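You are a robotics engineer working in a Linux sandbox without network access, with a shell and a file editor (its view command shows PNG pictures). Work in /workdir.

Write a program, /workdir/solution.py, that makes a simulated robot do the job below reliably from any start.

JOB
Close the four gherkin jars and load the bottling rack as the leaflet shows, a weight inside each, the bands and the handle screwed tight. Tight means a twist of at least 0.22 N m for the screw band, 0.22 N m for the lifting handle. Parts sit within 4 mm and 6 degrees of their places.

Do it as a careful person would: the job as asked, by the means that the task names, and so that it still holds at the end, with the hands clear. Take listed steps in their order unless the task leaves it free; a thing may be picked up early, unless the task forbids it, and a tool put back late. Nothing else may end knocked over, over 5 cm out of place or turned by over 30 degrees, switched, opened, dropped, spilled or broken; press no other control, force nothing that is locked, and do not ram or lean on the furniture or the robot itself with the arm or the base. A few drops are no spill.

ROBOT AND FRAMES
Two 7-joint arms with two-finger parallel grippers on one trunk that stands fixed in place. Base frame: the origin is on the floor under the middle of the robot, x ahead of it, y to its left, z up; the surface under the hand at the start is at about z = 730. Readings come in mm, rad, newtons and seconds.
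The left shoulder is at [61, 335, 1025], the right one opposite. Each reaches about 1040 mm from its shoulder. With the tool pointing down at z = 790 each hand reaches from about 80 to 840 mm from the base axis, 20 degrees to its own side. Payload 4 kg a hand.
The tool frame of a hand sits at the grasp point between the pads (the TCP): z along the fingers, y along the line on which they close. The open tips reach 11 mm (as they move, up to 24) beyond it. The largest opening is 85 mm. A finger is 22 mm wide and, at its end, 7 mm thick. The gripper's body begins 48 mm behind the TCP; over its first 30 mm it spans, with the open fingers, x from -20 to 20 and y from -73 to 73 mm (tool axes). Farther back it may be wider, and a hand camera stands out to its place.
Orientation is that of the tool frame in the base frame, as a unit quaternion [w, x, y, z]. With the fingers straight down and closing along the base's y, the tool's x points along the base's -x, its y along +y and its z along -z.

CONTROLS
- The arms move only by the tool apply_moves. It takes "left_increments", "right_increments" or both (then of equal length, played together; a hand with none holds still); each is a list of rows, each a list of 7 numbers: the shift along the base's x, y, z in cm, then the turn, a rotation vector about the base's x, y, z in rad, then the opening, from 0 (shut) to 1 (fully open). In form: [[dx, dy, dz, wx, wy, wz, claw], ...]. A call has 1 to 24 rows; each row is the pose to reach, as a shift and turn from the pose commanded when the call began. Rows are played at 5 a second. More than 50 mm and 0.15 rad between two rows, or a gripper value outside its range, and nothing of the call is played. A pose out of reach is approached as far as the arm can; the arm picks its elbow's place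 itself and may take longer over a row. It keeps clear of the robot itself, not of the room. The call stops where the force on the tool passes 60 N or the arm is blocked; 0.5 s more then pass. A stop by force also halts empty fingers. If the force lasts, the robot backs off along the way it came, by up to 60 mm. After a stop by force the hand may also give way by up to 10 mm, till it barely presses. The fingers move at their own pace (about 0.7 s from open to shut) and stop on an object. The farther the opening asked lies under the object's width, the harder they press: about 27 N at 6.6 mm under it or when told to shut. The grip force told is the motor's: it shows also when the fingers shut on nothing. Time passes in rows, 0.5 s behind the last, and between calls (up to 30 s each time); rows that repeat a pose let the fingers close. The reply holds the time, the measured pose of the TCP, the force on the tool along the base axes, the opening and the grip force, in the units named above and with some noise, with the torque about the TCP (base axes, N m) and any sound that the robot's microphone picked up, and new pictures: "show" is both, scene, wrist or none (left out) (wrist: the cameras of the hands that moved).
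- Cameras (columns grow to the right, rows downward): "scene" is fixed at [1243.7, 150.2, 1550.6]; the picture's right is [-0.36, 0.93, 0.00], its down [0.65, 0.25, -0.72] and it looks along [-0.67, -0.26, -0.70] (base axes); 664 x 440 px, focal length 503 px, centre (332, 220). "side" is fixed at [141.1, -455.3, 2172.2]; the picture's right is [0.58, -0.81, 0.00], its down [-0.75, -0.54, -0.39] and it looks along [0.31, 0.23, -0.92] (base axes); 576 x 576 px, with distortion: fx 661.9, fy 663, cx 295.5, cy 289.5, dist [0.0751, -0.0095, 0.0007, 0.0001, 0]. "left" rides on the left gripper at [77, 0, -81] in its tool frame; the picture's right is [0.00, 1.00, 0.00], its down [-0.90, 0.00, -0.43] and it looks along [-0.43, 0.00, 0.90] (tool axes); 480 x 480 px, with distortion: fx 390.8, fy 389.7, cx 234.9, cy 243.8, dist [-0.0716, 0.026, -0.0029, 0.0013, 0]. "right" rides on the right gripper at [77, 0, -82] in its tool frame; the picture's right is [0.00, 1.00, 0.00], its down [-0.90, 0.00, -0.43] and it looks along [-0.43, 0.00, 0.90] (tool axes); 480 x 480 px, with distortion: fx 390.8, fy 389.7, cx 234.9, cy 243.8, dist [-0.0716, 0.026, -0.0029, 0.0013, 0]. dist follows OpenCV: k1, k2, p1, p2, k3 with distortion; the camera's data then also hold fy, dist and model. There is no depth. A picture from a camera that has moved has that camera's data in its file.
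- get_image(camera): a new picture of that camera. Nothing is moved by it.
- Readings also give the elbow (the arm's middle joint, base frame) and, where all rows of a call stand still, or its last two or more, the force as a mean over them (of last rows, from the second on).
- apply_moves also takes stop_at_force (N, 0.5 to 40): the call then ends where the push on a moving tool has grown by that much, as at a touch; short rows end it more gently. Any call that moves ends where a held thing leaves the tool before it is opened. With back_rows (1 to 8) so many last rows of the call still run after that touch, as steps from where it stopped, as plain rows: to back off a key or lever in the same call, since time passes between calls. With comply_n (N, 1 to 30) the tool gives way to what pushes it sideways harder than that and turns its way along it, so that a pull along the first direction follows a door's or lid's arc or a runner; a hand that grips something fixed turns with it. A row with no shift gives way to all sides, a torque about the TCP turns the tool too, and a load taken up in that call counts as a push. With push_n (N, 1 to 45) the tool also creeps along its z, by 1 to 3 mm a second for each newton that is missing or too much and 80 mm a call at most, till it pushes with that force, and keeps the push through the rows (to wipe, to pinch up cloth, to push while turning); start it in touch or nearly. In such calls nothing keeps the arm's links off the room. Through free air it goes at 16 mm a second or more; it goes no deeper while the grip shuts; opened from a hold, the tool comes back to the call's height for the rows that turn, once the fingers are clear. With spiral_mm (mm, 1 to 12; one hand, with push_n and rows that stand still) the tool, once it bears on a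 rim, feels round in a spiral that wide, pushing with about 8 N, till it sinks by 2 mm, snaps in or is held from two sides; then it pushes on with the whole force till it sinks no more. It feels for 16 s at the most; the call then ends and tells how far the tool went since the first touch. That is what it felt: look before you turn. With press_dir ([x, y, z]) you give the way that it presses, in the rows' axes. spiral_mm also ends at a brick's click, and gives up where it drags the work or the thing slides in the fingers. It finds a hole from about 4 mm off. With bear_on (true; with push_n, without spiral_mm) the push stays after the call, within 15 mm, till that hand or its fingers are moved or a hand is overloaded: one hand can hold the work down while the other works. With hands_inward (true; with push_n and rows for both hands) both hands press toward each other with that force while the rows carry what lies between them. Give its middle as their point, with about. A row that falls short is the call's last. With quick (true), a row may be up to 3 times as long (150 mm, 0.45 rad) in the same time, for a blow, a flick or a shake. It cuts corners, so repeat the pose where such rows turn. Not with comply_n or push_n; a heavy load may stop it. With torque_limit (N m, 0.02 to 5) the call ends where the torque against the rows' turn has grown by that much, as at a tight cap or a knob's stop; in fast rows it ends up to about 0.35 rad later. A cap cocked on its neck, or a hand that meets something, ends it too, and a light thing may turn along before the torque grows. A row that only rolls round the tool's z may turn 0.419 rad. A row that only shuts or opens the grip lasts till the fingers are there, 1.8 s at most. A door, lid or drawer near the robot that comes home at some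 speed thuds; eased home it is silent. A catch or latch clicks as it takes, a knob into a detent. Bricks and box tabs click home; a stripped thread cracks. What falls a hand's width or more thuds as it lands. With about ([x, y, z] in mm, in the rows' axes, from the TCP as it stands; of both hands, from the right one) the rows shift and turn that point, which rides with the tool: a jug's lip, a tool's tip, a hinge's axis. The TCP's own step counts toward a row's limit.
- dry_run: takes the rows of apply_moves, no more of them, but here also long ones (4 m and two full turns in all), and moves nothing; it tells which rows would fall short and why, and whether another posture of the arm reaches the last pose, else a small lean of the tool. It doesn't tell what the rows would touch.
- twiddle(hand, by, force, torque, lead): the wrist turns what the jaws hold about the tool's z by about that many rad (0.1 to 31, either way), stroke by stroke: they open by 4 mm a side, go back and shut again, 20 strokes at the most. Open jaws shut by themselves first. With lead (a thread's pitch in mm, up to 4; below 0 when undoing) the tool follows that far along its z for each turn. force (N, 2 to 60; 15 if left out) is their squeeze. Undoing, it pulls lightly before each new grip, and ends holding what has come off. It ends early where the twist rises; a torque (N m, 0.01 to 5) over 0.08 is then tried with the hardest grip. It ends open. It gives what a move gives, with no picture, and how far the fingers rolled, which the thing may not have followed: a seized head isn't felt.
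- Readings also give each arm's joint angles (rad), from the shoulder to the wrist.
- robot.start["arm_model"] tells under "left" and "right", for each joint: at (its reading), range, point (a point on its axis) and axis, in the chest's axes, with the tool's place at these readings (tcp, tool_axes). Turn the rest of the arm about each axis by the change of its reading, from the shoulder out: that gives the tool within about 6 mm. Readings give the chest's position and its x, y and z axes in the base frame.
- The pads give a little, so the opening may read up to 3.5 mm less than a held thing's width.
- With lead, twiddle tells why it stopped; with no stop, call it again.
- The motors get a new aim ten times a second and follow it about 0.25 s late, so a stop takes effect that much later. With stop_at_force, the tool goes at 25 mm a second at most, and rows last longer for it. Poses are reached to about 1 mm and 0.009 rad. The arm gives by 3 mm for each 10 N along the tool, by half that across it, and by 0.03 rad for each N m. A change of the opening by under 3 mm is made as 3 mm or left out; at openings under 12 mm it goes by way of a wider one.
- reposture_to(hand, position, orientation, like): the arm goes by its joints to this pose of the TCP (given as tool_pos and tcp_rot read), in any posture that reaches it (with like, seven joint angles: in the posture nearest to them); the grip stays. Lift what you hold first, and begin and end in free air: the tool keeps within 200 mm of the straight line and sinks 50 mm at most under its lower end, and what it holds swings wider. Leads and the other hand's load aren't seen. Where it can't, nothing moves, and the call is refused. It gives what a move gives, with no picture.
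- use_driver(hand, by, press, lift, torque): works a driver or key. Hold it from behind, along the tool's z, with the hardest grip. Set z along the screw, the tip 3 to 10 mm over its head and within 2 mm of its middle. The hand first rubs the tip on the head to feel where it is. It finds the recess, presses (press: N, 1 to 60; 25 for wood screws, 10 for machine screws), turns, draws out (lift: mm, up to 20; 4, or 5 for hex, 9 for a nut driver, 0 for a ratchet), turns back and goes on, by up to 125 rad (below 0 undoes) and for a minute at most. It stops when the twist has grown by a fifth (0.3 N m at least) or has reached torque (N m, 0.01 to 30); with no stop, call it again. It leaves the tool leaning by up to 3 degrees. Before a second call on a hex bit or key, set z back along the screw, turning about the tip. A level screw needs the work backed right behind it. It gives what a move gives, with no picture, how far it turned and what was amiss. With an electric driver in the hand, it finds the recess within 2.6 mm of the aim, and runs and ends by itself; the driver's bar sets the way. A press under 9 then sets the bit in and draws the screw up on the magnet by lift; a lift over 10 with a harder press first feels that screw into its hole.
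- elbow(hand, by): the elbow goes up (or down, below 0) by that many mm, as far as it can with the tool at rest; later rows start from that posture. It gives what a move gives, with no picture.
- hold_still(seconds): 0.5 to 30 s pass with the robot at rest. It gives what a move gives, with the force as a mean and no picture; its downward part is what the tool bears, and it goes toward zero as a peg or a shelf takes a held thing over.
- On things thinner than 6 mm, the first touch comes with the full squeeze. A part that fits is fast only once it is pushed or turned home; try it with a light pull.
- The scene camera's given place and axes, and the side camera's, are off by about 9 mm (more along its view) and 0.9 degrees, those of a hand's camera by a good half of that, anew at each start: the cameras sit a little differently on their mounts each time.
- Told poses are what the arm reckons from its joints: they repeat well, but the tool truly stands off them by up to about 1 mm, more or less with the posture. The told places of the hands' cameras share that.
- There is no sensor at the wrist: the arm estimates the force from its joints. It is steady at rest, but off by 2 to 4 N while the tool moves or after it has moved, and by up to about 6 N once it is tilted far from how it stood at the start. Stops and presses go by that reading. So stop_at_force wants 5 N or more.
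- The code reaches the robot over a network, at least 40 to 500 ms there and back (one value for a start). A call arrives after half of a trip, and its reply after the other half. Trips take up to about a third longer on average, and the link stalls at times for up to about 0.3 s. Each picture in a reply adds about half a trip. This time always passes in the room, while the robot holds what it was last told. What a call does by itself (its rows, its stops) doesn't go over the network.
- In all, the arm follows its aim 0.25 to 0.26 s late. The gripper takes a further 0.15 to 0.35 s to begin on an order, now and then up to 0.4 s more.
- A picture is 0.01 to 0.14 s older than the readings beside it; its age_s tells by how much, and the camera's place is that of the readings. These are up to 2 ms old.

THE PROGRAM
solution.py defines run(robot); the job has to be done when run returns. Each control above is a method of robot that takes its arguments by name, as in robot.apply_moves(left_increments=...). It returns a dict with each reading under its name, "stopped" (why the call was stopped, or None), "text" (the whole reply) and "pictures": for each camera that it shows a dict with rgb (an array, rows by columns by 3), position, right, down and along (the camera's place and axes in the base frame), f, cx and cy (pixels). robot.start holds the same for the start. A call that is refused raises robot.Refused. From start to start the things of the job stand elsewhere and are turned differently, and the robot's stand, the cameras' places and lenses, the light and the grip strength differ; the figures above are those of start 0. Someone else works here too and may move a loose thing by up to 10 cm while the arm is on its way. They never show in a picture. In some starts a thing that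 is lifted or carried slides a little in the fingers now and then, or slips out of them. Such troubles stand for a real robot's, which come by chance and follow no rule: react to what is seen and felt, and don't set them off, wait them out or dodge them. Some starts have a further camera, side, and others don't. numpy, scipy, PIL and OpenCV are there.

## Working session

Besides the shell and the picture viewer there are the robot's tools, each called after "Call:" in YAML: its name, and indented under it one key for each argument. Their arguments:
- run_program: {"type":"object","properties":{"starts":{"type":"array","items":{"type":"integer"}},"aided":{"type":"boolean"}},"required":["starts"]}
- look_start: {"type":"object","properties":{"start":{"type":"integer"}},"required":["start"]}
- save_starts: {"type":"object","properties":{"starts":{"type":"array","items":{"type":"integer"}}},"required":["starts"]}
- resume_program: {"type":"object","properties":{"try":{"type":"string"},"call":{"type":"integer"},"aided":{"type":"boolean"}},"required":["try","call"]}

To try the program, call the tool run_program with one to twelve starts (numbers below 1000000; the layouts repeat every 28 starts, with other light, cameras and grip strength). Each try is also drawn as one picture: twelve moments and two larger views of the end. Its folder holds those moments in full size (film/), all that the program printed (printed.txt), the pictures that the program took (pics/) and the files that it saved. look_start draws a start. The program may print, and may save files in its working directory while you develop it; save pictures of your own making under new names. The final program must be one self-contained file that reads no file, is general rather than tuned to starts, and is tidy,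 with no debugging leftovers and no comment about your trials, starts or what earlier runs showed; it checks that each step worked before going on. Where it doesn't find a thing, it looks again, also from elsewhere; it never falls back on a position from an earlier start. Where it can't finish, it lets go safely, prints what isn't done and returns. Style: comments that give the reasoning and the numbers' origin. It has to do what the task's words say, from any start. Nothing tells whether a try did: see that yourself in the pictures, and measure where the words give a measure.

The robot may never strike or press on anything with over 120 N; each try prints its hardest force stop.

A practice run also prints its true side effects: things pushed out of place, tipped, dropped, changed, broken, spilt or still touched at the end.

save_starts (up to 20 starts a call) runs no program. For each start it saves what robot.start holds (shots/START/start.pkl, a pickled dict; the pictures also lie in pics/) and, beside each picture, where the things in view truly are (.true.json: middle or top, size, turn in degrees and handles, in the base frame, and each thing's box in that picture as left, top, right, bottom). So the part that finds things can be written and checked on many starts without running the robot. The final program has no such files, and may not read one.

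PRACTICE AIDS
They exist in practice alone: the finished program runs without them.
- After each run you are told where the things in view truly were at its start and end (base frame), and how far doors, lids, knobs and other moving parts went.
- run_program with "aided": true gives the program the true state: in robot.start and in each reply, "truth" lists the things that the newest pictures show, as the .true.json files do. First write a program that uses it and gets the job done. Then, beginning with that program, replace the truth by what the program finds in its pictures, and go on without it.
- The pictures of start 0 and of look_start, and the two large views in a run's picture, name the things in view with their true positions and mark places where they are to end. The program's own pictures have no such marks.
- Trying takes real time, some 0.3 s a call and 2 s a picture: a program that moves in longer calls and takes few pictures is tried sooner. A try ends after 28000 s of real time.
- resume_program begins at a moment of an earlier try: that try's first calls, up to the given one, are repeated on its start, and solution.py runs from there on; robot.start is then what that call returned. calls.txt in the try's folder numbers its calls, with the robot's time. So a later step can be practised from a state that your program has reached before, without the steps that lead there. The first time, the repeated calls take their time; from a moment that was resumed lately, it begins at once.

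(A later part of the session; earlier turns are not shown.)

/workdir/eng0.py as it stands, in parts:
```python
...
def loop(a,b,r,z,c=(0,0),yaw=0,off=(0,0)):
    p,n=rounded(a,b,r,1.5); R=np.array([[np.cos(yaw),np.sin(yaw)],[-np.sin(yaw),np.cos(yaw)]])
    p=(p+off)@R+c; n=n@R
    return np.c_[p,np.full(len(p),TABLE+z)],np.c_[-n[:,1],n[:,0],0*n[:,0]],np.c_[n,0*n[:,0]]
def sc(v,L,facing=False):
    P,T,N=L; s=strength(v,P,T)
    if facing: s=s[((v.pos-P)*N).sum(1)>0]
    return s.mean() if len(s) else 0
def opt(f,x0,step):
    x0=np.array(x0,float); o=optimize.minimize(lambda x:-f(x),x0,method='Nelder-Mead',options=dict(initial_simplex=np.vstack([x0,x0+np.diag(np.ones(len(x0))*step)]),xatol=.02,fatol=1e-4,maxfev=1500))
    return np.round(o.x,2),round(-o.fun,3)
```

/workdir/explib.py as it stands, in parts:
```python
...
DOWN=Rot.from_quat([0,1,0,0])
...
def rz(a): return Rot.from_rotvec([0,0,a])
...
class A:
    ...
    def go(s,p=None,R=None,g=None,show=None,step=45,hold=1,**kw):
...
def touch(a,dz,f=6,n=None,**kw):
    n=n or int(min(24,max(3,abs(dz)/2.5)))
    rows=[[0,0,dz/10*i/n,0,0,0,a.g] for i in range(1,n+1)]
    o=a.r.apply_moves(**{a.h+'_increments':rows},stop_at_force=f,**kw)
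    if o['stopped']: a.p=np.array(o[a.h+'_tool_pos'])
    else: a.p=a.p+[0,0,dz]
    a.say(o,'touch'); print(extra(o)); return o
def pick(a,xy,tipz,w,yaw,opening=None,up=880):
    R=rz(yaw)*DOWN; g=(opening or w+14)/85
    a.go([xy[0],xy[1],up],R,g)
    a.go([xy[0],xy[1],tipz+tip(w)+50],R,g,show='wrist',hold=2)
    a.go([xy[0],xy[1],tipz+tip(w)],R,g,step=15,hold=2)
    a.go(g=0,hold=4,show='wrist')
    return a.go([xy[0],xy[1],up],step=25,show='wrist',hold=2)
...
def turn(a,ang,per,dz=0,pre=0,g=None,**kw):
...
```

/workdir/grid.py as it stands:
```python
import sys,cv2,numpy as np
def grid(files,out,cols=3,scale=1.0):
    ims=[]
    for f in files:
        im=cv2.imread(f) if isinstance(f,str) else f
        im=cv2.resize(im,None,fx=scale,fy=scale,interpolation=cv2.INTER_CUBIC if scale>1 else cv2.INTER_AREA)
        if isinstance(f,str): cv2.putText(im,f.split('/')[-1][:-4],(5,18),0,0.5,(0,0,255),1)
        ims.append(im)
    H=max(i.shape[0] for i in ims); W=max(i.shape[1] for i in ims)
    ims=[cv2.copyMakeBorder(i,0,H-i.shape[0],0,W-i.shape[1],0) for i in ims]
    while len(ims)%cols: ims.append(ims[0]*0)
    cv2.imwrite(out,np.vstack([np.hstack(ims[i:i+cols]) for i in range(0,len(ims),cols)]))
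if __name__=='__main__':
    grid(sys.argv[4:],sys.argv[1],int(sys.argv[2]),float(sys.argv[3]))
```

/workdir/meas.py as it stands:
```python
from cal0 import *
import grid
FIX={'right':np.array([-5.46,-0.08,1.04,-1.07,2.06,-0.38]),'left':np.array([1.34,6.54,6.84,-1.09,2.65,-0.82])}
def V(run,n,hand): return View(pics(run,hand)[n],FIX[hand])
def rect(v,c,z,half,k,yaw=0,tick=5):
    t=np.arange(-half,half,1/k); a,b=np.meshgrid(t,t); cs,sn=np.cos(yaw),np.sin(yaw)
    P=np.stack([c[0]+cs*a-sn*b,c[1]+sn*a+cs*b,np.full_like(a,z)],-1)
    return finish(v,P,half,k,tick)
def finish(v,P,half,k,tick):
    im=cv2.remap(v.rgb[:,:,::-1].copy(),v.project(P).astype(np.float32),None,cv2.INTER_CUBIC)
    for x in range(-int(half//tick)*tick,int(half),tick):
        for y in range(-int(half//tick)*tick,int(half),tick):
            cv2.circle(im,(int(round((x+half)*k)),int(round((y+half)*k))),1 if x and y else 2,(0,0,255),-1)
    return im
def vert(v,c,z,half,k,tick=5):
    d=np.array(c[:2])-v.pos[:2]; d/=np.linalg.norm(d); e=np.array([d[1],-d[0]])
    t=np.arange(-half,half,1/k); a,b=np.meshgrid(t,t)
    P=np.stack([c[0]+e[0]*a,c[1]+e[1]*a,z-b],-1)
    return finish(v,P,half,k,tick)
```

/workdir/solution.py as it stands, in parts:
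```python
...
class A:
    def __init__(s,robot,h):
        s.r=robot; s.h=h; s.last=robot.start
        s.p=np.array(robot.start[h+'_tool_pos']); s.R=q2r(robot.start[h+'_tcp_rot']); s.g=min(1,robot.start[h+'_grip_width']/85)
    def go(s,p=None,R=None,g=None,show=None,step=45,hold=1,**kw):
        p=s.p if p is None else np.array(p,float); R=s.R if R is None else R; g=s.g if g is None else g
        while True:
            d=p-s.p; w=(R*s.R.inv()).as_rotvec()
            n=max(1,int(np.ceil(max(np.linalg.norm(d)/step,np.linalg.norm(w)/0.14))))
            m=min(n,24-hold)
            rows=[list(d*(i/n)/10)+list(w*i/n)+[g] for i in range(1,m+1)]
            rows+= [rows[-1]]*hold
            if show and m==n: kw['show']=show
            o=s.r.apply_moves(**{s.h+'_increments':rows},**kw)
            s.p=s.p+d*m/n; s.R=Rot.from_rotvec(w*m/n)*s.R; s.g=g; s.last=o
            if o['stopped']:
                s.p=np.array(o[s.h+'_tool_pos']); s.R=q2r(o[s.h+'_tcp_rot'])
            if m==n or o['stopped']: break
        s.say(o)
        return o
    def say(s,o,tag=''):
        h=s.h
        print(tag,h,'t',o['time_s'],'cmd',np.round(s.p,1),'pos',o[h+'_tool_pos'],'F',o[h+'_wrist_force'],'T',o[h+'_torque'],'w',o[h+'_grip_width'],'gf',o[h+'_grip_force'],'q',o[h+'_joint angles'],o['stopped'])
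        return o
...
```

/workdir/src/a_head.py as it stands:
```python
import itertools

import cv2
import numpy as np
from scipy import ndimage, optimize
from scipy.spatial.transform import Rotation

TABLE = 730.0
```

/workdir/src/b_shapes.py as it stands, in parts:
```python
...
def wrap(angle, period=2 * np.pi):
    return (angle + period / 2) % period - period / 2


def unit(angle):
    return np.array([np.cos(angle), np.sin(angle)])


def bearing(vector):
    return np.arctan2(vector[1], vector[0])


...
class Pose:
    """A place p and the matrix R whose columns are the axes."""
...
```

View /workdir/pics/g.png

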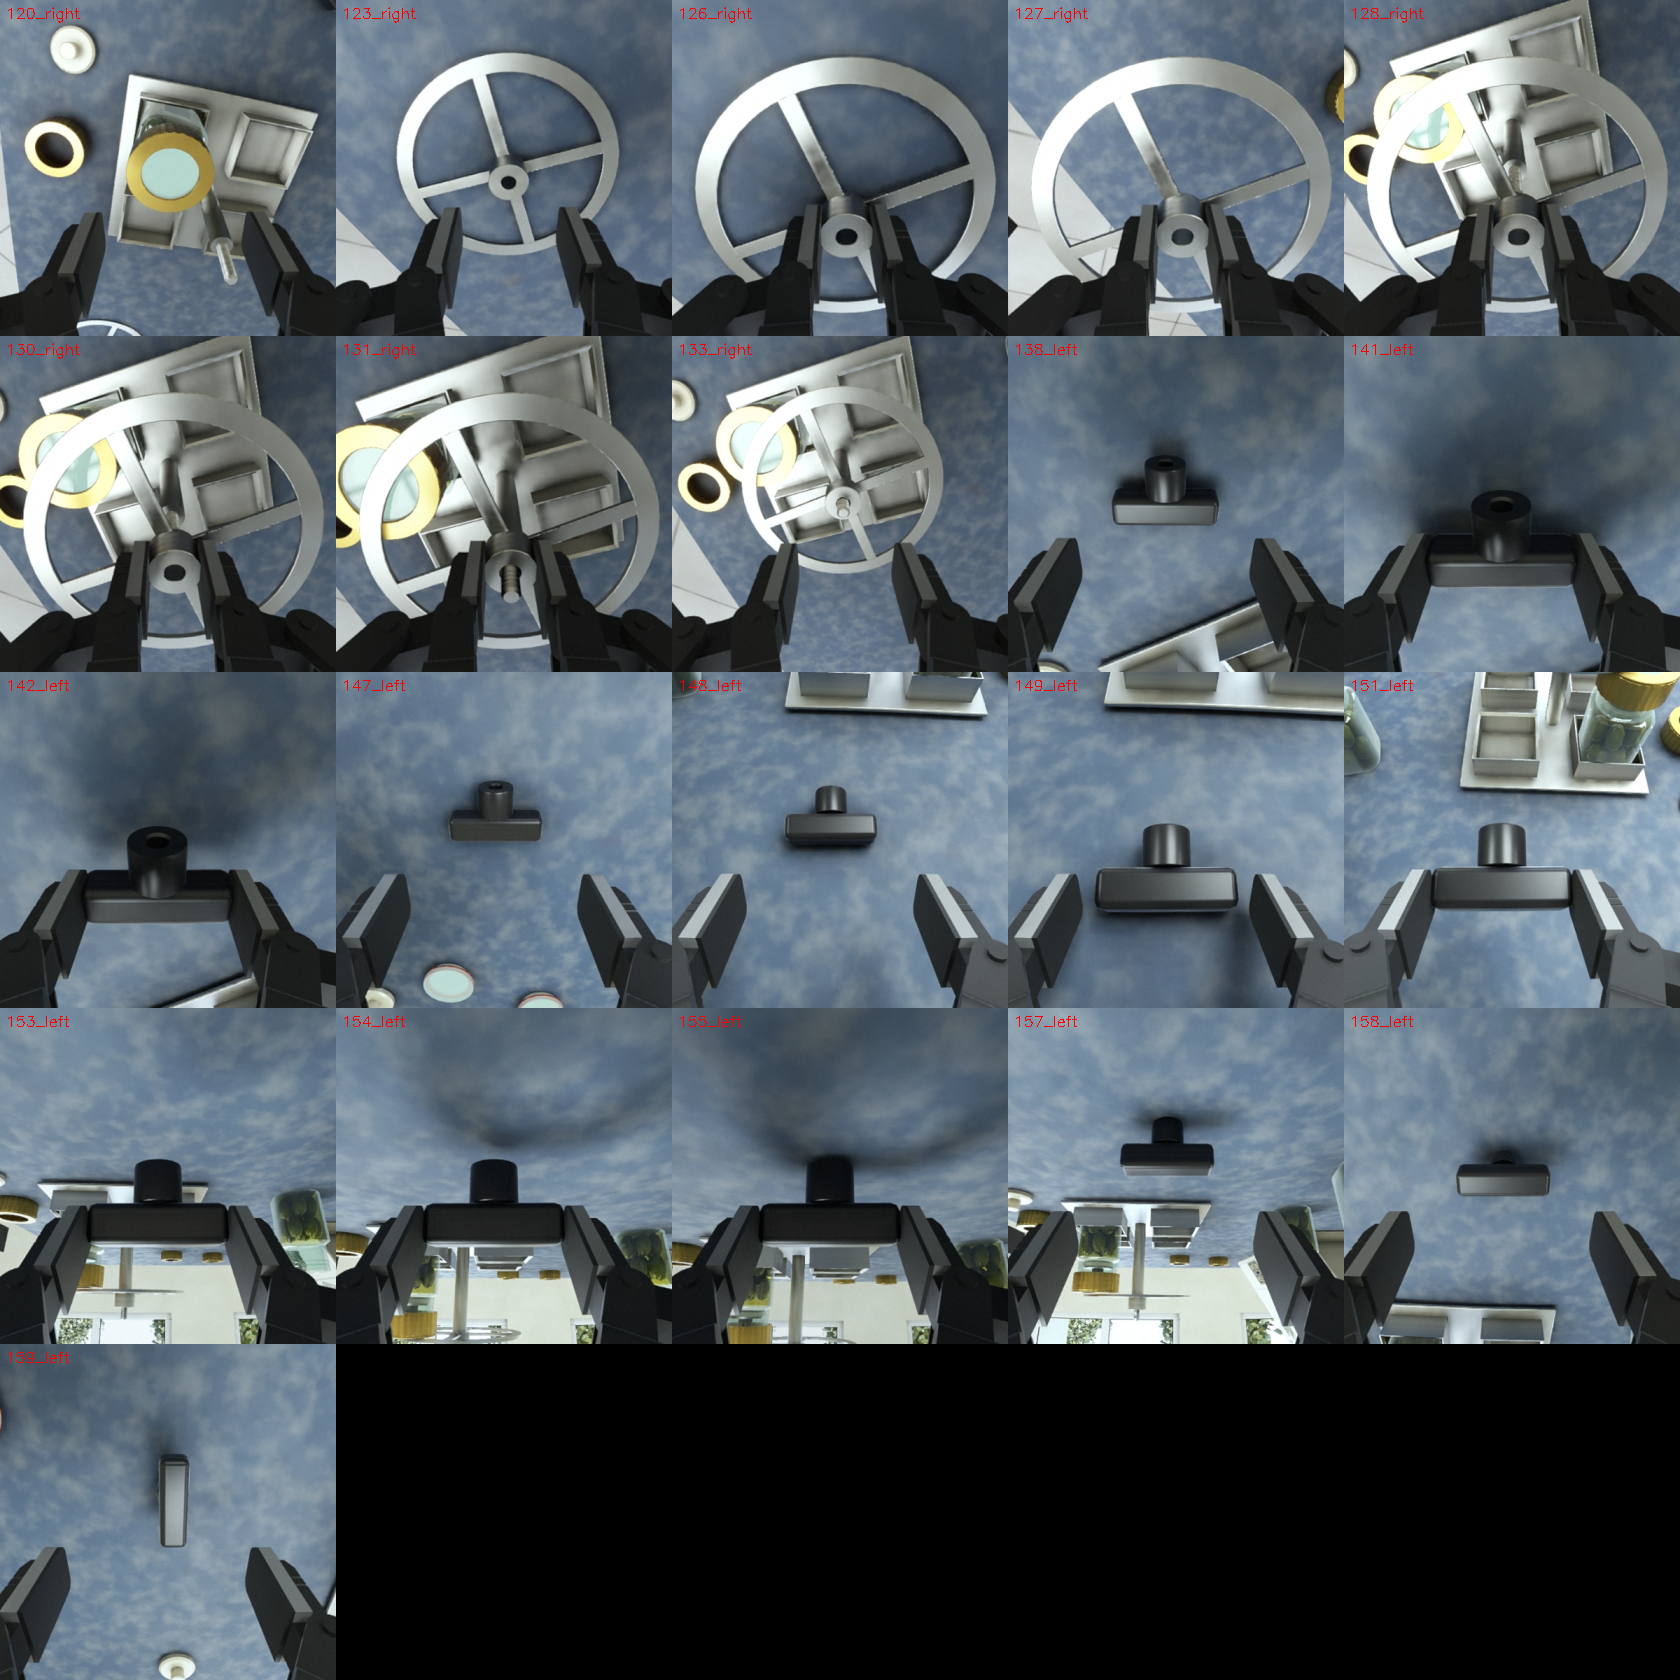

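```bash
cd /workdir; cat > /tmp/h.py <<'EOF'
import sys; sys.path.insert(0,'/workdir')
from eng0 import *
vs=[V(11,158,'left'),V(11,159,'left')]
def f(x): 
    return sum(sc(v,loop(x[3],x[4],2,x[5],x[:2],x[2]/30)) for v in vs)
for y in (112,116,120): print(opt(f,[560,y,0,29,7,36],1.5))
ims=[rect(vs[0],(560,116),766,40,5),rect(vs[1],(560,116),766,40,5),vert(V(11,155,'left'),(560,116),752,40,5),vert(V(11,157,'left'),(560,116),752,40,5),vert(V(11,159,'left'),(560,116),752,40,5),vert(V(11,157,'left'),(519,-120),840,40,5),rect(V(11,147,'left'),(570,90),746,40,5),rect(V(11,133,'right'),(518,-120),854,40,5)]
grid.grid(ims,'pics/g.png',4)
EOF
python3 /tmp/h.py; tail -3 runs/011_start0/calls.txt
```

```text
(array([5.5912e+02, 1.1594e+02, 2.3000e-01, 2.8130e+01, 9.5000e+00,
       3.2140e+01]), np.float64(0.898))
(array([5.6007e+02, 1.1710e+02, 3.2000e-01, 2.8930e+01, 8.8000e+00,
       3.4270e+01]), np.float64(0.943))
(array([5.6037e+02, 1.2149e+02, 3.0000e-01, 2.8750e+01, 7.3800e+00,
       3.5770e+01]), np.float64(1.309))
123 237.1 s apply_moves
124 239.2 s apply_moves
125 242.6 s apply_moves
```

View /workdir/pics/g.png

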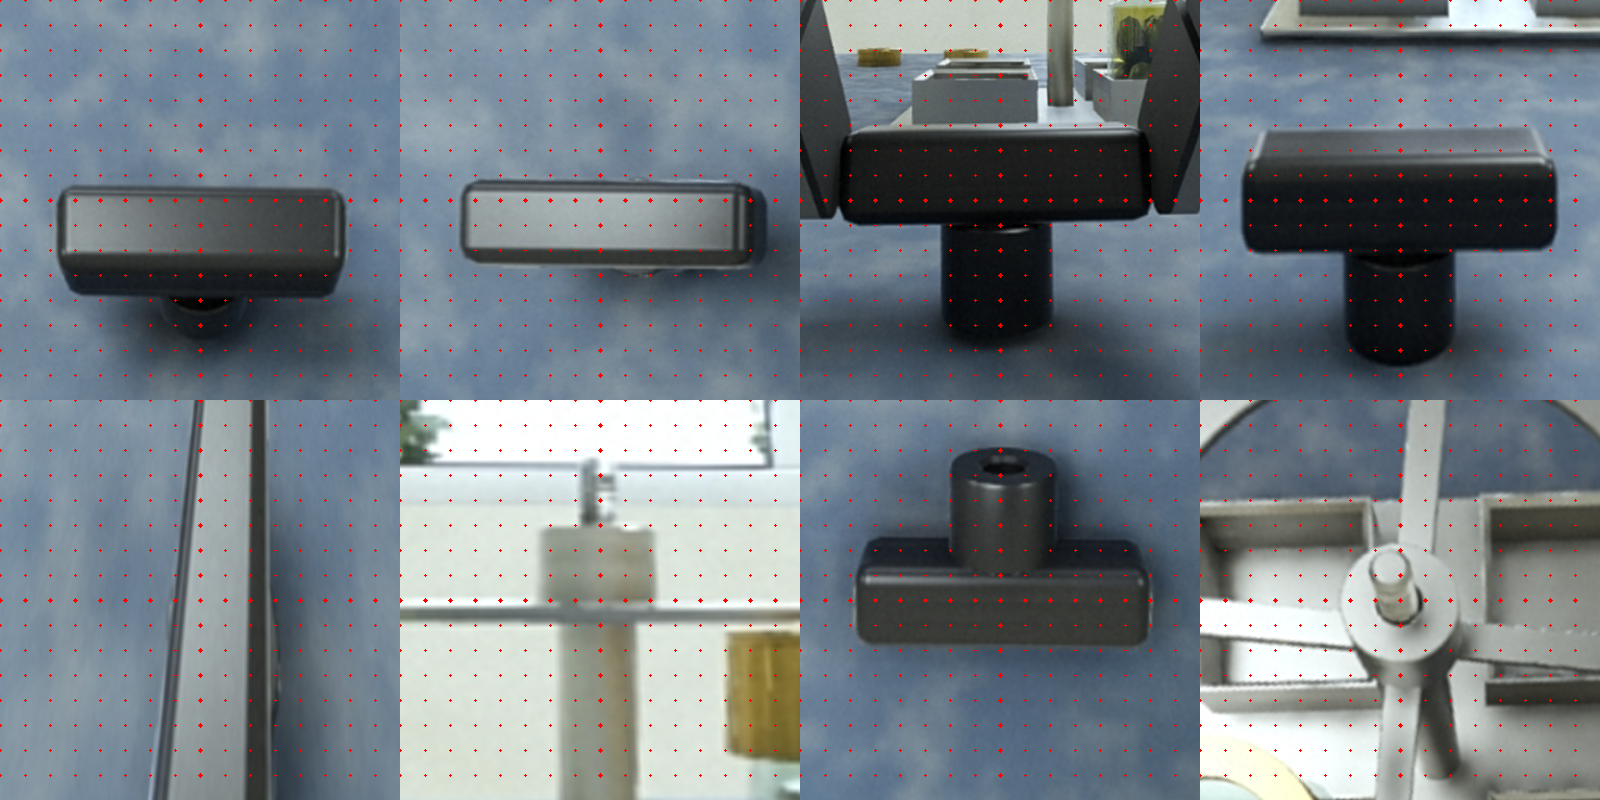

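```bash
cd /workdir; cat explib.py > solution.py; cat >> solution.py <<'EOF'
def run(robot):
    l=A(robot,'left'); l.R=rz(np.pi)*DOWN
    pick(l,(560.3,121.4),750,60,1.5*np.pi,opening=74,up=930)
    l.go([519,-120,925],rz(np.radians(225))*DOWN,show='wrist',hold=3)
    l.go([519,-120,912],show='wrist',hold=3)
    o=touch(l,-25,6,n=16,show='wrist')
    for k in range(14):
        o=turn(l,-np.pi,0.2,dz=-1.0,torque_limit=0.45,show='wrist' if k in (0,1,4) else 'none')
        if o['stopped']:
            for j in range(6): turn(l,-0.03,0.03)
            break
        turn(l,np.pi,0.4,pre=3,g=76/85)
        l.go(g=0,hold=3)
    l.go(g=76/85,hold=3)
    l.go(l.p+[0,0,50],show='both',hold=2)
EOF
```

```text
(no output)
```

Call:
resume_program:
  try: "runs/011_start0"
  call: 125

```text
start 0: the program ran to its end; ended at 352 s after 41 calls; force stops 0; side effects: none; picture: runs/012_start0/film.png
truly, at the start (base frame, mm): bottling rack middle [519.0, -120.0, 799.0], turned 88.0 degrees; square gherkin jar middle [624.0, 374.0, 775.0], turned 163.0 degrees; pickle weight middle [395.0, 230.0, 740.0], turned -73.0 degrees; glass lid middle [352.0, 307.0, 736.0], turned 178.0 degrees; square gherkin jar middle [724.0, -77.0, 775.0], turned -79.0 degrees; pickle weight middle [362.0, 110.0, 740.0], turned -123.0 degrees; glass lid middle [524.0, 294.0, 736.0], turned -13.0 degrees; square gherkin jar middle [742.0, 59.0, 775.0], turned -74.0 degrees; pickle weight middle [382.0, -16.0, 740.0], turned -157.0 degrees; glass lid middle [438.0, 68.0, 736.0], turned 91.0 degrees; square gherkin jar middle [817.0, 188.0, 775.0], turned 109.0 degrees; pickle weight middle [693.0, 287.0, 740.0], turned -150.0 degrees; glass lid middle [614.0, 252.0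, 736.0], turned -89.0 degrees; hold-down ring middle [432.0, -439.0, 739.0], turned 166.0 degrees; screw band middle [372.0, -103.0, 741.0], turned -4.0 degrees; screw band middle [692.0, -289.0, 741.0], turned 37.0 degrees
truly, at the end (base frame, mm): bottling rack middle [519.0, -120.0, 799.0], turned 88.0 degrees; square gherkin jar middle [473.0, -71.0, 782.0], turned 170.0 degrees; glass lid middle [352.0, 307.0, 736.0], turned 178.0 degrees; square gherkin jar middle [724.0, -77.0, 775.0], turned -79.0 degrees; pickle weight middle [362.0, 110.0, 740.0], turned -123.0 degrees; glass lid middle [524.0, 294.0, 736.0], turned -13.0 degrees; square gherkin jar middle [742.0, 59.0, 775.0], turned -74.0 degrees; pickle weight middle [382.0, -16.0, 740.0], turned -157.0 degrees; glass lid middle [474.0, -72.0, 827.0], turned 83.0 degrees; square gherkin jar middle [817.0, 188.0, 775.0], turned 109.0 degrees; pickle weight middle [693.0, 287.0, 740.0], turned -150.0 degrees; glass lid middle [614.0, 252.0, 736.0], turned -89.0 degrees; hold-down ring middle [519.0, -120.0, 845.0], turned -175.0 degrees; screw band middle [372.0, -103.0, 741.0], turned -4.0 degrees; screw band middle [473.0, -71.0, 824.0], turned -110.0 degrees; screw band middle [702.0, -521.0, 741.0], turned 95.0 degrees
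 w 60.2 26.4 []
turn t 310.4 z [519.2, -119.4, 893.7] yaw -135.0 F [-1.4, -0.1, -1.3] Tz 0.02 w 76.2 0.1 []
 left t 312.3 cmd [ 520.  -118.5  893.9] pos [519.0, -119.5, 893.9] F [-1.7, 0.0, -0.9] T [-0.07, -0.28, -0.03] w 60.5 gf 26.6 q [1.154, 1.117, 1.203, 0.908, -0.997, 1.587, -1.114] None
turn t 316.1 z [518.3, -120.0, 893.2] yaw 45.0 F [0.2, -0.3, 0.1] Tz 0.07 w 60.5 26.0 []
turn t 320.7 z [518.7, -119.6, 893.3] yaw -134.7 F [-0.7, 0.6, 0.5] Tz -0.01 w 76.2 0.1 []
 left t 322.5 cmd [ 520.  -118.5  892.9] pos [518.7, -119.5, 893.2] F [-0.6, 0.6, 0.5] T [-0.04, -0.1, 0.03] w 60.5 gf 26.3 q [1.161, 1.124, 1.222, 0.911, -1.011, 1.59, -1.107] None
turn t 326.2 z [518.3, -120.1, 892.7] yaw 44.9 F [-2.7, -1.5, 3.5] Tz 0.0 w 60.5 26.4 []
turn t 331.3 z [518.7, -120.2, 891.6] yaw -134.7 F [-1.3, 0.0, 0.5] Tz -0.07 w 76.2 0.0 []
 left t 333.3 cmd [ 520.  -118.5  891.9] pos [518.5, -119.8, 891.7] F [-1.2, 0.0, 0.7] T [0.0, -0.2, -0.11] w 60.5 gf 26.6 q [1.164, 1.133, 1.243, 0.915, -1.03, 1.597, -1.107] None
turn t 337.0 z [518.5, -120.0, 891.1] yaw 45.2 F [-1.4, -0.3, 0.5] Tz 0.06 w 60.5 26.3 []
turn t 341.7 z [518.9, -120.1, 891.0] yaw -135.0 F [-1.0, 0.4, 0.7] Tz -0.06 w 76.2 0.0 []
 left t 343.4 cmd [ 520.  -118.5  890.9] pos [518.8, -119.6, 891.1] F [-0.5, -0.7, 0.3] T [0.11, -0.13, -0.18] w 60.5 gf 26.6 q [1.168, 1.145, 1.274, 0.915, -1.061, 1.613, -1.091] None
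turn t 344.6 z [519.1, -119.5, 890.9] yaw -153.8 F [-0.3, 1.3, 1.6] Tz -0.26 w 60.2 26.5 ['stopped in row 3 (left hand): the torque grew by the amount asked; the commanded pose is now the measured one']
turn t 345.4 z [519.1, -119.6, 890.9] yaw -153.8 F [-0.6, -0.1, 1.8] Tz 0.57 w 60.2 26.6 []
turn t 346.1 z [519.1, -119.5, 890.9] yaw -155.4 F [0.7, -1.0, 0.2] Tz 0.54 w 60.2 26.3 []
turn t 346.9 z [519.1, -119.5, 890.8] yaw -156.8 F [1.0, -0.2, -0.6] Tz 0.41 w 60.2 26.7 []
turn t 347.7 z [519.2, -119.6, 890.8] yaw -158.4 F [-0.8, -0.7, 0.0] Tz 0.69 w 60.2 25.8 []
turn t 348.4 z [519.2, -119.6, 890.7] yaw -160.1 F [-1.4, -0.2, 0.3] Tz 0.83 w 60.2 26.5 []
turn t 349.3 z [519.2, -119.6, 890.6] yaw -161.8 F [-1.1, -0.6, 0.8] Tz 0.9 w 60.2 26.3 []
 left t 351.1 cmd [ 519.1 -119.5  890.9] pos [519.2, -119.6, 890.7] F [-1.4, -0.7, 0.5] T [0.07, -0.09, 0.04] w 76.2 gf 0.1 q [1.154, 1.126, 1.21, 0.904, -1.005, 1.59, -0.623] None
 left t 352.4 cmd [ 519.1 -119.5  940.9] pos [519.5, -119.3, 941.0] F [0.3, -0.8, -0.5] T [0.13, 0.08, -0.06] w 76.2 gf 0.0 q [1.122, 1.077, 1.232, 0.803, -0.991, 1.693, -0.668] None
```

```bash
cd /workdir; cut -c1-200 runs/012_start0/printed.txt | head -64; python3 grid.py pics/g.png 5 0.7 $(ls runs/012_start0/pics/*_left.png | sort | tail -10)
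```

```text
 left t 245.8 cmd [560.3 121.4 930. ] pos [560.6, 121.5, 930.4] F [0.5, -0.2, -0.2] T [0.09, 0.03, -0.06] w 74.9 gf 0.1 q [0.771, 0.712, 0.702, 1.339, -0.456, 1.255, -1.627] None
 left t 247.3 cmd [560.3 121.4 819. ] pos [560.0, 121.9, 818.9] F [-0.8, -0.1, 0.0] T [-0.01, -0.04, 0.0] w 74.9 gf 0.1 q [0.742, 0.845, 0.625, 1.477, -0.541, 1.0, -1.555] None
 left t 249.1 cmd [560.3 121.4 769. ] pos [560.3, 121.6, 769.0] F [-1.0, 0.3, -0.5] T [0.02, -0.08, -0.05] w 74.9 gf 0.1 q [0.721, 0.92, 0.581, 1.504, -0.586, 0.901, -1.522] None
 left t 251.1 cmd [560.3 121.4 769. ] pos [560.3, 121.7, 769.2] F [-0.9, 0.2, -0.5] T [0.03, -0.09, -0.05] w 60.2 gf 26.7 q [0.721, 0.918, 0.581, 1.504, -0.586, 0.901, -1.522] None
 left t 253.5 cmd [560.3 121.4 930. ] pos [559.9, 121.8, 930.4] F [-0.9, -0.1, -0.3] T [0.02, -0.16, 0.06] w 60.2 gf 26.7 q [0.77, 0.709, 0.696, 1.342, -0.452, 1.253, -1.627] None
 left t 255.9 cmd [ 519. -120.  925.] pos [518.3, -119.7, 925.2] F [-0.9, -0.4, -1.0] T [0.14, -0.07, -0.06] w 60.2 gf 26.6 q [0.951, 0.93, 0.499, 0.833, -0.396, 1.454, -1.374] None
 left t 257.3 cmd [ 519. -120.  912.] pos [518.5, -119.7, 912.3] F [-1.9, 0.6, 0.3] T [-0.11, -0.23, 0.04] w 60.2 gf 26.6 q [0.953, 0.939, 0.496, 0.857, -0.398, 1.422, -1.368] None
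touch left t 260.3 cmd [ 520.  -118.5  898.9] pos [520.0, -118.5, 898.9] F [1.9, 0.9, 0.9] T [-0.15, -0.03, -0.01] w 60.2 gf 26.5 q [0.953, 0.951, 0.494, 0.873, -0.398, 1.398, -1.367] stopped in row 1
["stopped in row 12 (left hand): the force on the tool changed by as much as was asked; the commanded pose now lies on the row's line, as far along as the tool got"]
turn t 264.1 z [517.4, -121.1, 898.2] yaw 44.9 F [-3.6, -1.5, 0.0] Tz 0.09 w 60.2 26.9 []
turn t 268.6 z [519.0, -120.0, 897.6] yaw -135.0 F [-0.8, -0.2, -0.1] Tz -0.01 w 76.2 0.2 []
 left t 270.6 cmd [ 520.  -118.5  897.9] pos [518.8, -119.5, 897.7] F [-0.9, 0.6, -0.4] T [0.06, -0.1, -0.06] w 60.2 gf 26.6 q [1.098, 1.038, 0.956, 0.897, -0.785, 1.501, -1.194] None
turn t 274.3 z [518.2, -120.1, 897.1] yaw 44.7 F [-1.4, -0.3, 0.2] Tz -0.1 w 60.2 26.9 []
turn t 278.9 z [518.5, -119.4, 896.5] yaw -134.7 F [-1.0, -0.1, -0.8] Tz 0.0 w 76.2 0.1 []
 left t 281.4 cmd [ 520.  -118.5  896.9] pos [518.5, -119.6, 896.9] F [-0.9, -0.1, -0.5] T [-0.09, -0.14, -0.01] w 60.2 gf 26.6 q [1.138, 1.087, 1.122, 0.902, -0.925, 1.559, -1.141] None
turn t 285.2 z [518.5, -119.6, 896.3] yaw 45.0 F [-0.8, -1.1, -1.0] Tz 0.03 w 60.2 26.9 []
turn t 289.8 z [518.8, -119.4, 896.1] yaw -134.6 F [0.9, -1.0, -2.3] Tz -0.03 w 76.2 0.0 []
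 left t 291.8 cmd [ 520.  -118.5  895.9] pos [518.9, -119.5, 896.1] F [0.4, -0.9, -1.8] T [0.21, 0.18, -0.04] w 60.2 gf 26.9 q [1.145, 1.089, 1.131, 0.911, -0.93, 1.553, -1.133] None
turn t 295.5 z [518.2, -120.0, 895.3] yaw 44.7 F [-2.7, -1.1, -0.8] Tz -0.03 w 60.2 26.8 []
turn t 300.1 z [518.1, -119.8, 894.2] yaw -134.8 F [-0.7, -0.7, -0.2] Tz 0.0 w 76.2 0.0 []
 left t 301.9 cmd [ 520.  -118.5  894.9] pos [518.8, -119.7, 895.4] F [-0.9, -0.6, 2.5] T [0.19, -0.03, 0.04] w 60.2 gf 26.5 q [1.15, 1.103, 1.169, 0.904, -0.962, 1.573, -1.129] None
turn t 305.7 z [518.5, -120.1, 894.5] yaw 44.9 F [-2.1, 1.0, 2.6] Tz 0.02 w 60.2 26.4 []
turn t 310.4 z [519.2, -119.4, 893.7] yaw -135.0 F [-1.4, -0.1, -1.3] Tz 0.02 w 76.2 0.1 []
 left t 312.3 cmd [ 520.  -118.5  893.9] pos [519.0, -119.5, 893.9] F [-1.7, 0.0, -0.9] T [-0.07, -0.28, -0.03] w 60.5 gf 26.6 q [1.154, 1.117, 1.203, 0.908, -0.997, 1.587, -1.114] None
turn t 316.1 z [518.3, -120.0, 893.2] yaw 45.0 F [0.2, -0.3, 0.1] Tz 0.07 w 60.5 26.0 []
turn t 320.7 z [518.7, -119.6, 893.3] yaw -134.7 F [-0.7, 0.6, 0.5] Tz -0.01 w 76.2 0.1 []
 left t 322.5 cmd [ 520.  -118.5  892.9] pos [518.7, -119.5, 893.2] F [-0.6, 0.6, 0.5] T [-0.04, -0.1, 0.03] w 60.5 gf 26.3 q [1.161, 1.124, 1.222, 0.911, -1.011, 1.59, -1.107] None
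turn t 326.2 z [518.3, -120.1, 892.7] yaw 44.9 F [-2.7, -1.5, 3.5] Tz 0.0 w 60.5 26.4 []
turn t 331.3 z [518.7, -120.2, 891.6] yaw -134.7 F [-1.3, 0.0, 0.5] Tz -0.07 w 76.2 0.0 []
 left t 333.3 cmd [ 520.  -118.5  891.9] pos [518.5, -119.8, 891.7] F [-1.2, 0.0, 0.7] T [0.0, -0.2, -0.11] w 60.5 gf 26.6 q [1.164, 1.133, 1.243, 0.915, -1.03, 1.597, -1.107] None
turn t 337.0 z [518.5, -120.0, 891.1] yaw 45.2 F [-1.4, -0.3, 0.5] Tz 0.06 w 60.5 26.3 []
turn t 341.7 z [518.9, -120.1, 891.0] yaw -135.0 F [-1.0, 0.4, 0.7] Tz -0.06 w 76.2 0.0 []
 left t 343.4 cmd [ 520.  -118.5  890.9] pos [518.8, -119.6, 891.1] F [-0.5, -0.7, 0.3] T [0.11, -0.13, -0.18] w 60.5 gf 26.6 q [1.168, 1.145, 1.274, 0.915, -1.061, 1.613, -1.091] None
turn t 344.6 z [519.1, -119.5, 890.9] yaw -153.8 F [-0.3, 1.3, 1.6] Tz -0.26 w 60.2 26.5 ['stopped in row 3 (left hand): the torque grew by the amount asked; the commanded pose is now the measured one
turn t 345.4 z [519.1, -119.6, 890.9] yaw -153.8 F [-0.6, -0.1, 1.8] Tz 0.57 w 60.2 26.6 []
turn t 346.1 z [519.1, -119.5, 890.9] yaw -155.4 F [0.7, -1.0, 0.2] Tz 0.54 w 60.2 26.3 []
turn t 346.9 z [519.1, -119.5, 890.8] yaw -156.8 F [1.0, -0.2, -0.6] Tz 0.41 w 60.2 26.7 []
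turn t 347.7 z [519.2, -119.6, 890.8] yaw -158.4 F [-0.8, -0.7, 0.0] Tz 0.69 w 60.2 25.8 []
turn t 348.4 z [519.2, -119.6, 890.7] yaw -160.1 F [-1.4, -0.2, 0.3] Tz 0.83 w 60.2 26.5 []
turn t 349.3 z [519.2, -119.6, 890.6] yaw -161.8 F [-1.1, -0.6, 0.8] Tz 0.9 w 60.2 26.3 []
 left t 351.1 cmd [ 519.1 -119.5  890.9] pos [519.2, -119.6, 890.7] F [-1.4, -0.7, 0.5] T [0.07, -0.09, 0.04] w 76.2 gf 0.1 q [1.154, 1.126, 1.21, 0.904, -1.005, 1.59, -0.623] None
 left t 352.4 cmd [ 519.1 -119.5  940.9] pos [519.5, -119.3, 941.0] F [0.3, -0.8, -0.5] T [0.13, 0.08, -0.06] w 76.2 gf 0.0 q [1.122, 1.077, 1.232, 0.803, -0.991, 1.693, -0.668] None
```

View /workdir/pics/g.png

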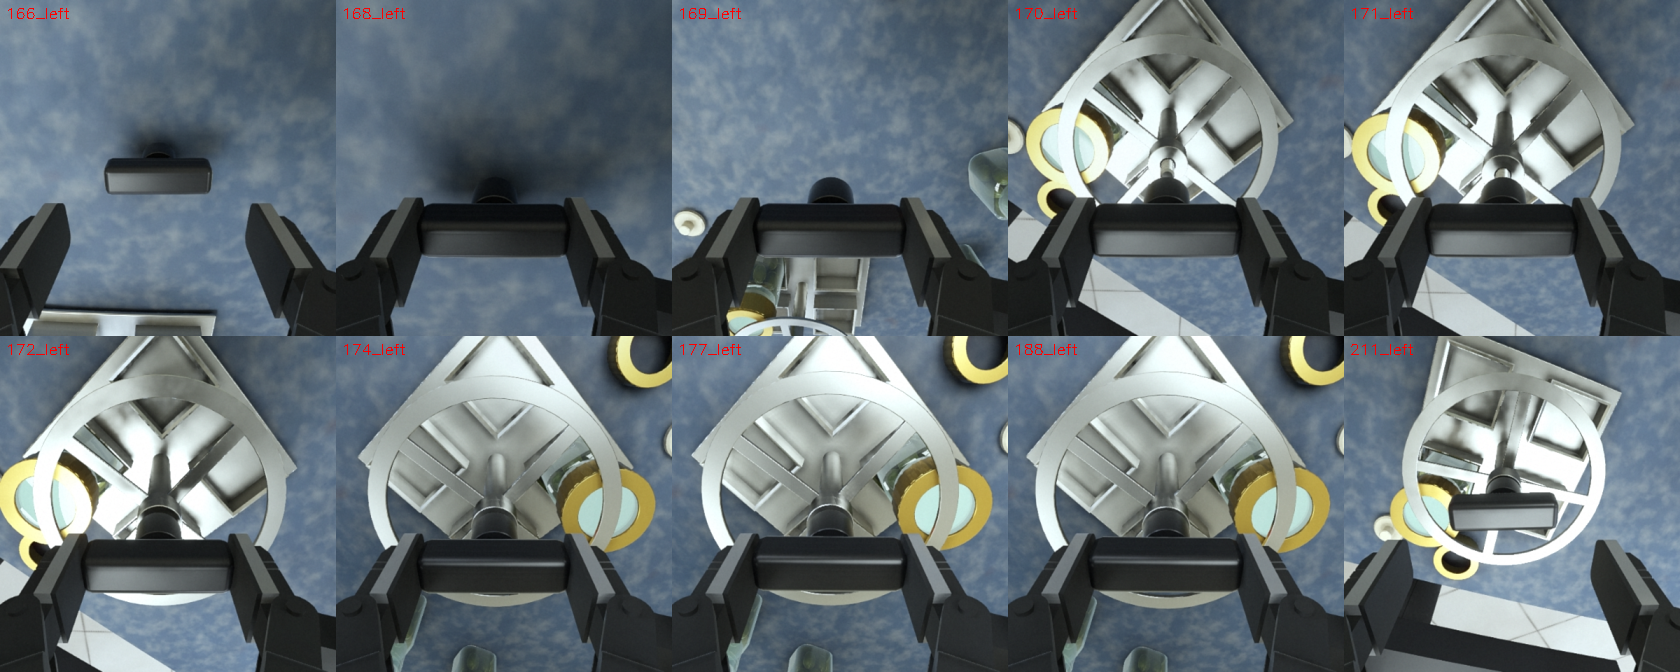

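```bash
cd /workdir; cat > src/c_view.py <<'EOF'


# ---------------------------------------------------------------- pictures

class View:
    """A hand camera's picture with its geometry.

    `mount` corrects the camera's told pose: a shift along its axes in mm, then a
    rotation vector in 1/200 rad (about a mm at the working distance).
    """

    def __init__(self, picture, tool, opening, mount):
        self.rgb = np.asarray(picture["rgb"], np.float32)
        self.tool, self.opening = tool, opening
        axes = np.array([picture["right"], picture["down"], picture["along"]], float).T
        self.told = Pose(picture["position"], Rotation.from_matrix(axes).as_matrix())
        self.focal = np.array([picture["f"], picture.get("fy", picture["f"])], float)
        self.centre = np.array([picture["cx"], picture["cy"]], float)
        self.distortion = np.array(picture.get("dist", [0] * 5), float)
        self.remount(mount)

    def remount(self, mount):
        self.pose = self.told @ Pose(mount[:3], Rotation.from_rotvec(mount[3:] / 200).as_matrix())
        self.eye = self.pose.p

    def project(self, points):
        local = (np.asarray(points, float) - self.eye) @ self.pose.R
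        # The clip keeps points far outside the picture from folding back into it.
        flat = np.clip(local[..., :2] / np.maximum(local[..., 2:], 1e-3), -1.3, 1.3)
        x, y = flat[..., 0], flat[..., 1]
        k1, k2, p1, p2, k3 = self.distortion
        r = x * x + y * y
        gain = 1 + r * (k1 + r * (k2 + r * k3))
        bent = np.stack([x * gain + 2 * p1 * x * y + p2 * (r + 2 * x * x),
                         y * gain + p1 * (r + 2 * y * y) + 2 * p2 * x * y], -1)
        return bent * self.focal + self.centre

    def hit(self, pixels, z):
        """Where the rays through the pixels meet the level plane at z."""
        flat = (np.asarray(pixels, float).reshape(-1, 1, 2) - self.centre) / self.focal
        flat = cv2.undistortPoints(flat, np.eye(3), self.distortion).reshape(-1, 2)
        rays = np.c_[flat, np.ones(len(flat))] @ self.pose.R.T
        return self.eye + rays * (z - self.eye[2]) / rays[:, 2:]
EOF
cat > src/e_arm.py <<'EOF'


# ---------------------------------------------------------------- arms

DOWN = np.diag([-1.0, 1.0, -1.0])
WRIST = 309.5       # from the grasp point back to the wrist's centre (arm_model)
STRETCH = 725.0     # shoulder to wrist; the straight arm spans 735 (arm_model)
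ROLL = 2.1          # roll used to either side of the middle; the joint has 3.05 rad


def tool_pose(aim):
    """The pose of an aim: x, y, z, the turn about the vertical, and the fingers' lean toward the camera."""
    return Pose(aim[:3], turn(2, aim[3]) @ turn(1, aim[4]) @ DOWN)


def tip_reach(opening):
    """How far the fingertips stand beyond the grasp point: they swing on links 57.5 mm long."""
    return np.sqrt(57.5 ** 2 - (opening / 2 - 5.5) ** 2) - 33


def line(start, end, step=45.0, swing=0.14):
    """Aims from start (left out) to end, within the limits of a row."""
    change = np.subtract(end, start)
    count = max(np.linalg.norm(change[:3]) / step, np.linalg.norm(change[3:]) / swing, 1)
    return np.linspace(start, end, int(np.ceil(count - 1e-6)) + 1)[1:]


class Arm:
    def __init__(self, robot, side):
        self.robot, self.side = robot, side
        self.sign = 1 if side == "left" else -1
        self.shoulder = np.array([61.0, 335.0 * self.sign, 1025.0])
        self.mount = np.zeros(6)
        self.read(robot.start)
        self.claw = min(self.width, 85.0)
        # The last joint tells on which side of its range the tool's turn lies.
        self.aim = np.zeros(5)
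        self.aim[3] = self.mid_roll(self.tool.p) - self.sign * robot.start[side + "_joint angles"][6]
        self.adopt_reading()

    def read(self, reply):
        w, x, y, z = reply[self.side + "_tcp_rot"]
        self.tool = Pose(reply[self.side + "_tool_pos"], Rotation.from_quat([x, y, z, w]).as_matrix())
        self.width = float(reply[self.side + "_grip_width"])
        self.twist = float(reply[self.side + "_torque"][2])
        self.picture = reply.get("pictures", {}).get(self.side)

    def adopt_reading(self):
        """Takes the measured pose as the commanded one, as the robot does when it stops a call."""
        yaw = self.aim[3] + wrap(self.tool.yaw - self.aim[3])
        fingers = self.tool.R[:, 2]
        self.aim = np.r_[self.tool.p, yaw, np.arctan2(-fingers[:2] @ unit(yaw), -fingers[2])]
        self.command = self.tool

    def mid_roll(self, xy):
        """The turn at which the wrist is in the middle of its range: the camera on the far side."""
        return bearing(np.subtract(xy[:2], self.shoulder[:2])) + self.sign * np.pi

    def reaches(self, aim):
        span = np.linalg.norm(tool_pose(aim)([0, 0, -WRIST]) - self.shoulder)
        return 280 < span <= STRETCH and abs(aim[3] - self.mid_roll(aim)) <= ROLL

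    def play(self, path, rest=0, show=False, **limits):
        """Goes through the aims and rests some rows at the last. Returns whether it was stopped."""
        path = list(path) + [path[-1]] * rest
        while path:
            poses = [tool_pose(aim) for aim in path[:24]]
            rows = [[*((pose.p - self.command.p) / 10).tolist(),
                     *Rotation.from_matrix(pose.R @ self.command.R.T).as_rotvec().tolist(),
                     float(self.claw / 85)] for pose in poses]
            reply = self.robot.apply_moves(**{self.side + "_increments": rows}, **limits,
                                           show="wrist" if show and len(path) <= 24 else "none")
            self.read(reply)
            if reply["stopped"]:
                self.resume(reply, path[:24])
                return True
            self.aim, self.command = np.array(path[len(poses) - 1], float), poses[-1]
            path = path[24:]
        return False

    def resume(self, reply, path):
        """After a stop, the command lies on the path as far along as the tool got, or is the measured pose."""
        if "row's line" in reply["text"]:
            dense = np.vstack([np.linspace(a, b, 50) for a, b in zip([self.aim] + path, path)])
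            self.aim = dense[np.argmin(np.linalg.norm(dense[:, :3] - self.tool.p, axis=1))]
            self.command = tool_pose(self.aim)
        else:
            self.aim = min([self.aim] + path, key=lambda aim: abs(wrap(aim[3] - self.tool.yaw)))
            self.adopt_reading()

    def go(self, aim, step=45.0, swing=0.14, **options):
        return self.play(line(self.aim, aim, step, swing), **options)

    def view(self):
        """The picture that came with the last reply, or else a new one."""
        if self.picture is None:
            self.read(self.robot.get_image(camera=self.side))
        return View(self.picture, self.tool, self.width, self.mount)
EOF
cat > /tmp/run.py <<'EOF'

import pickle
def run(robot):
    arms=[Arm(robot,s) for s in ('left','right')]
    data={'truth':{}}
    def note(o):
        for t in o.get('truth',[]): data['truth'][(t['name'],tuple(t['centre']))]=t
    note(robot.start)
    for a in arms:
        data[a.side]=[(a.picture,a.tool.p,a.tool.R,a.width)]
    for a in arms:
        p=[430,a.sign*430,1020]
        a.go([*p,a.mid_roll(p)-a.sign*1.6,0])
    for a in arms:
        for x,y,z,roll,lean in ((520,260,915,-1.5,0.2),(480,110,1090,-1.0,.445),(740,130,1070,0.3,.6),(740,440,1070,0,.6),(470,430,1090,0.6,.445),(500,300,915,1.5,0)):
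            p=[x,a.sign*y,z]
            aim=[*p,a.mid_roll(p)+a.sign*roll,lean]
            st=a.go(aim,rest=2,show=True)
            print(a.side,a.reaches(aim),st,np.round(a.aim,2),a.tool.p,round(a.tool.yaw,2))
            data[a.side].append((a.picture,a.tool.p,a.tool.R,a.width))
        p=[430,a.sign*430,1020]
        a.go([*p,a.mid_roll(p),0])
    o=robot.get_image(camera='scene'); print(list(o.keys()))
    pickle.dump(data,open('survey.pkl','wb'))
EOF
cat src/a_head.py src/b_shapes.py src/c_view.py src/e_arm.py /tmp/run.py > solution.py; python3 -c "import solution"
```

```text
(no output)
```

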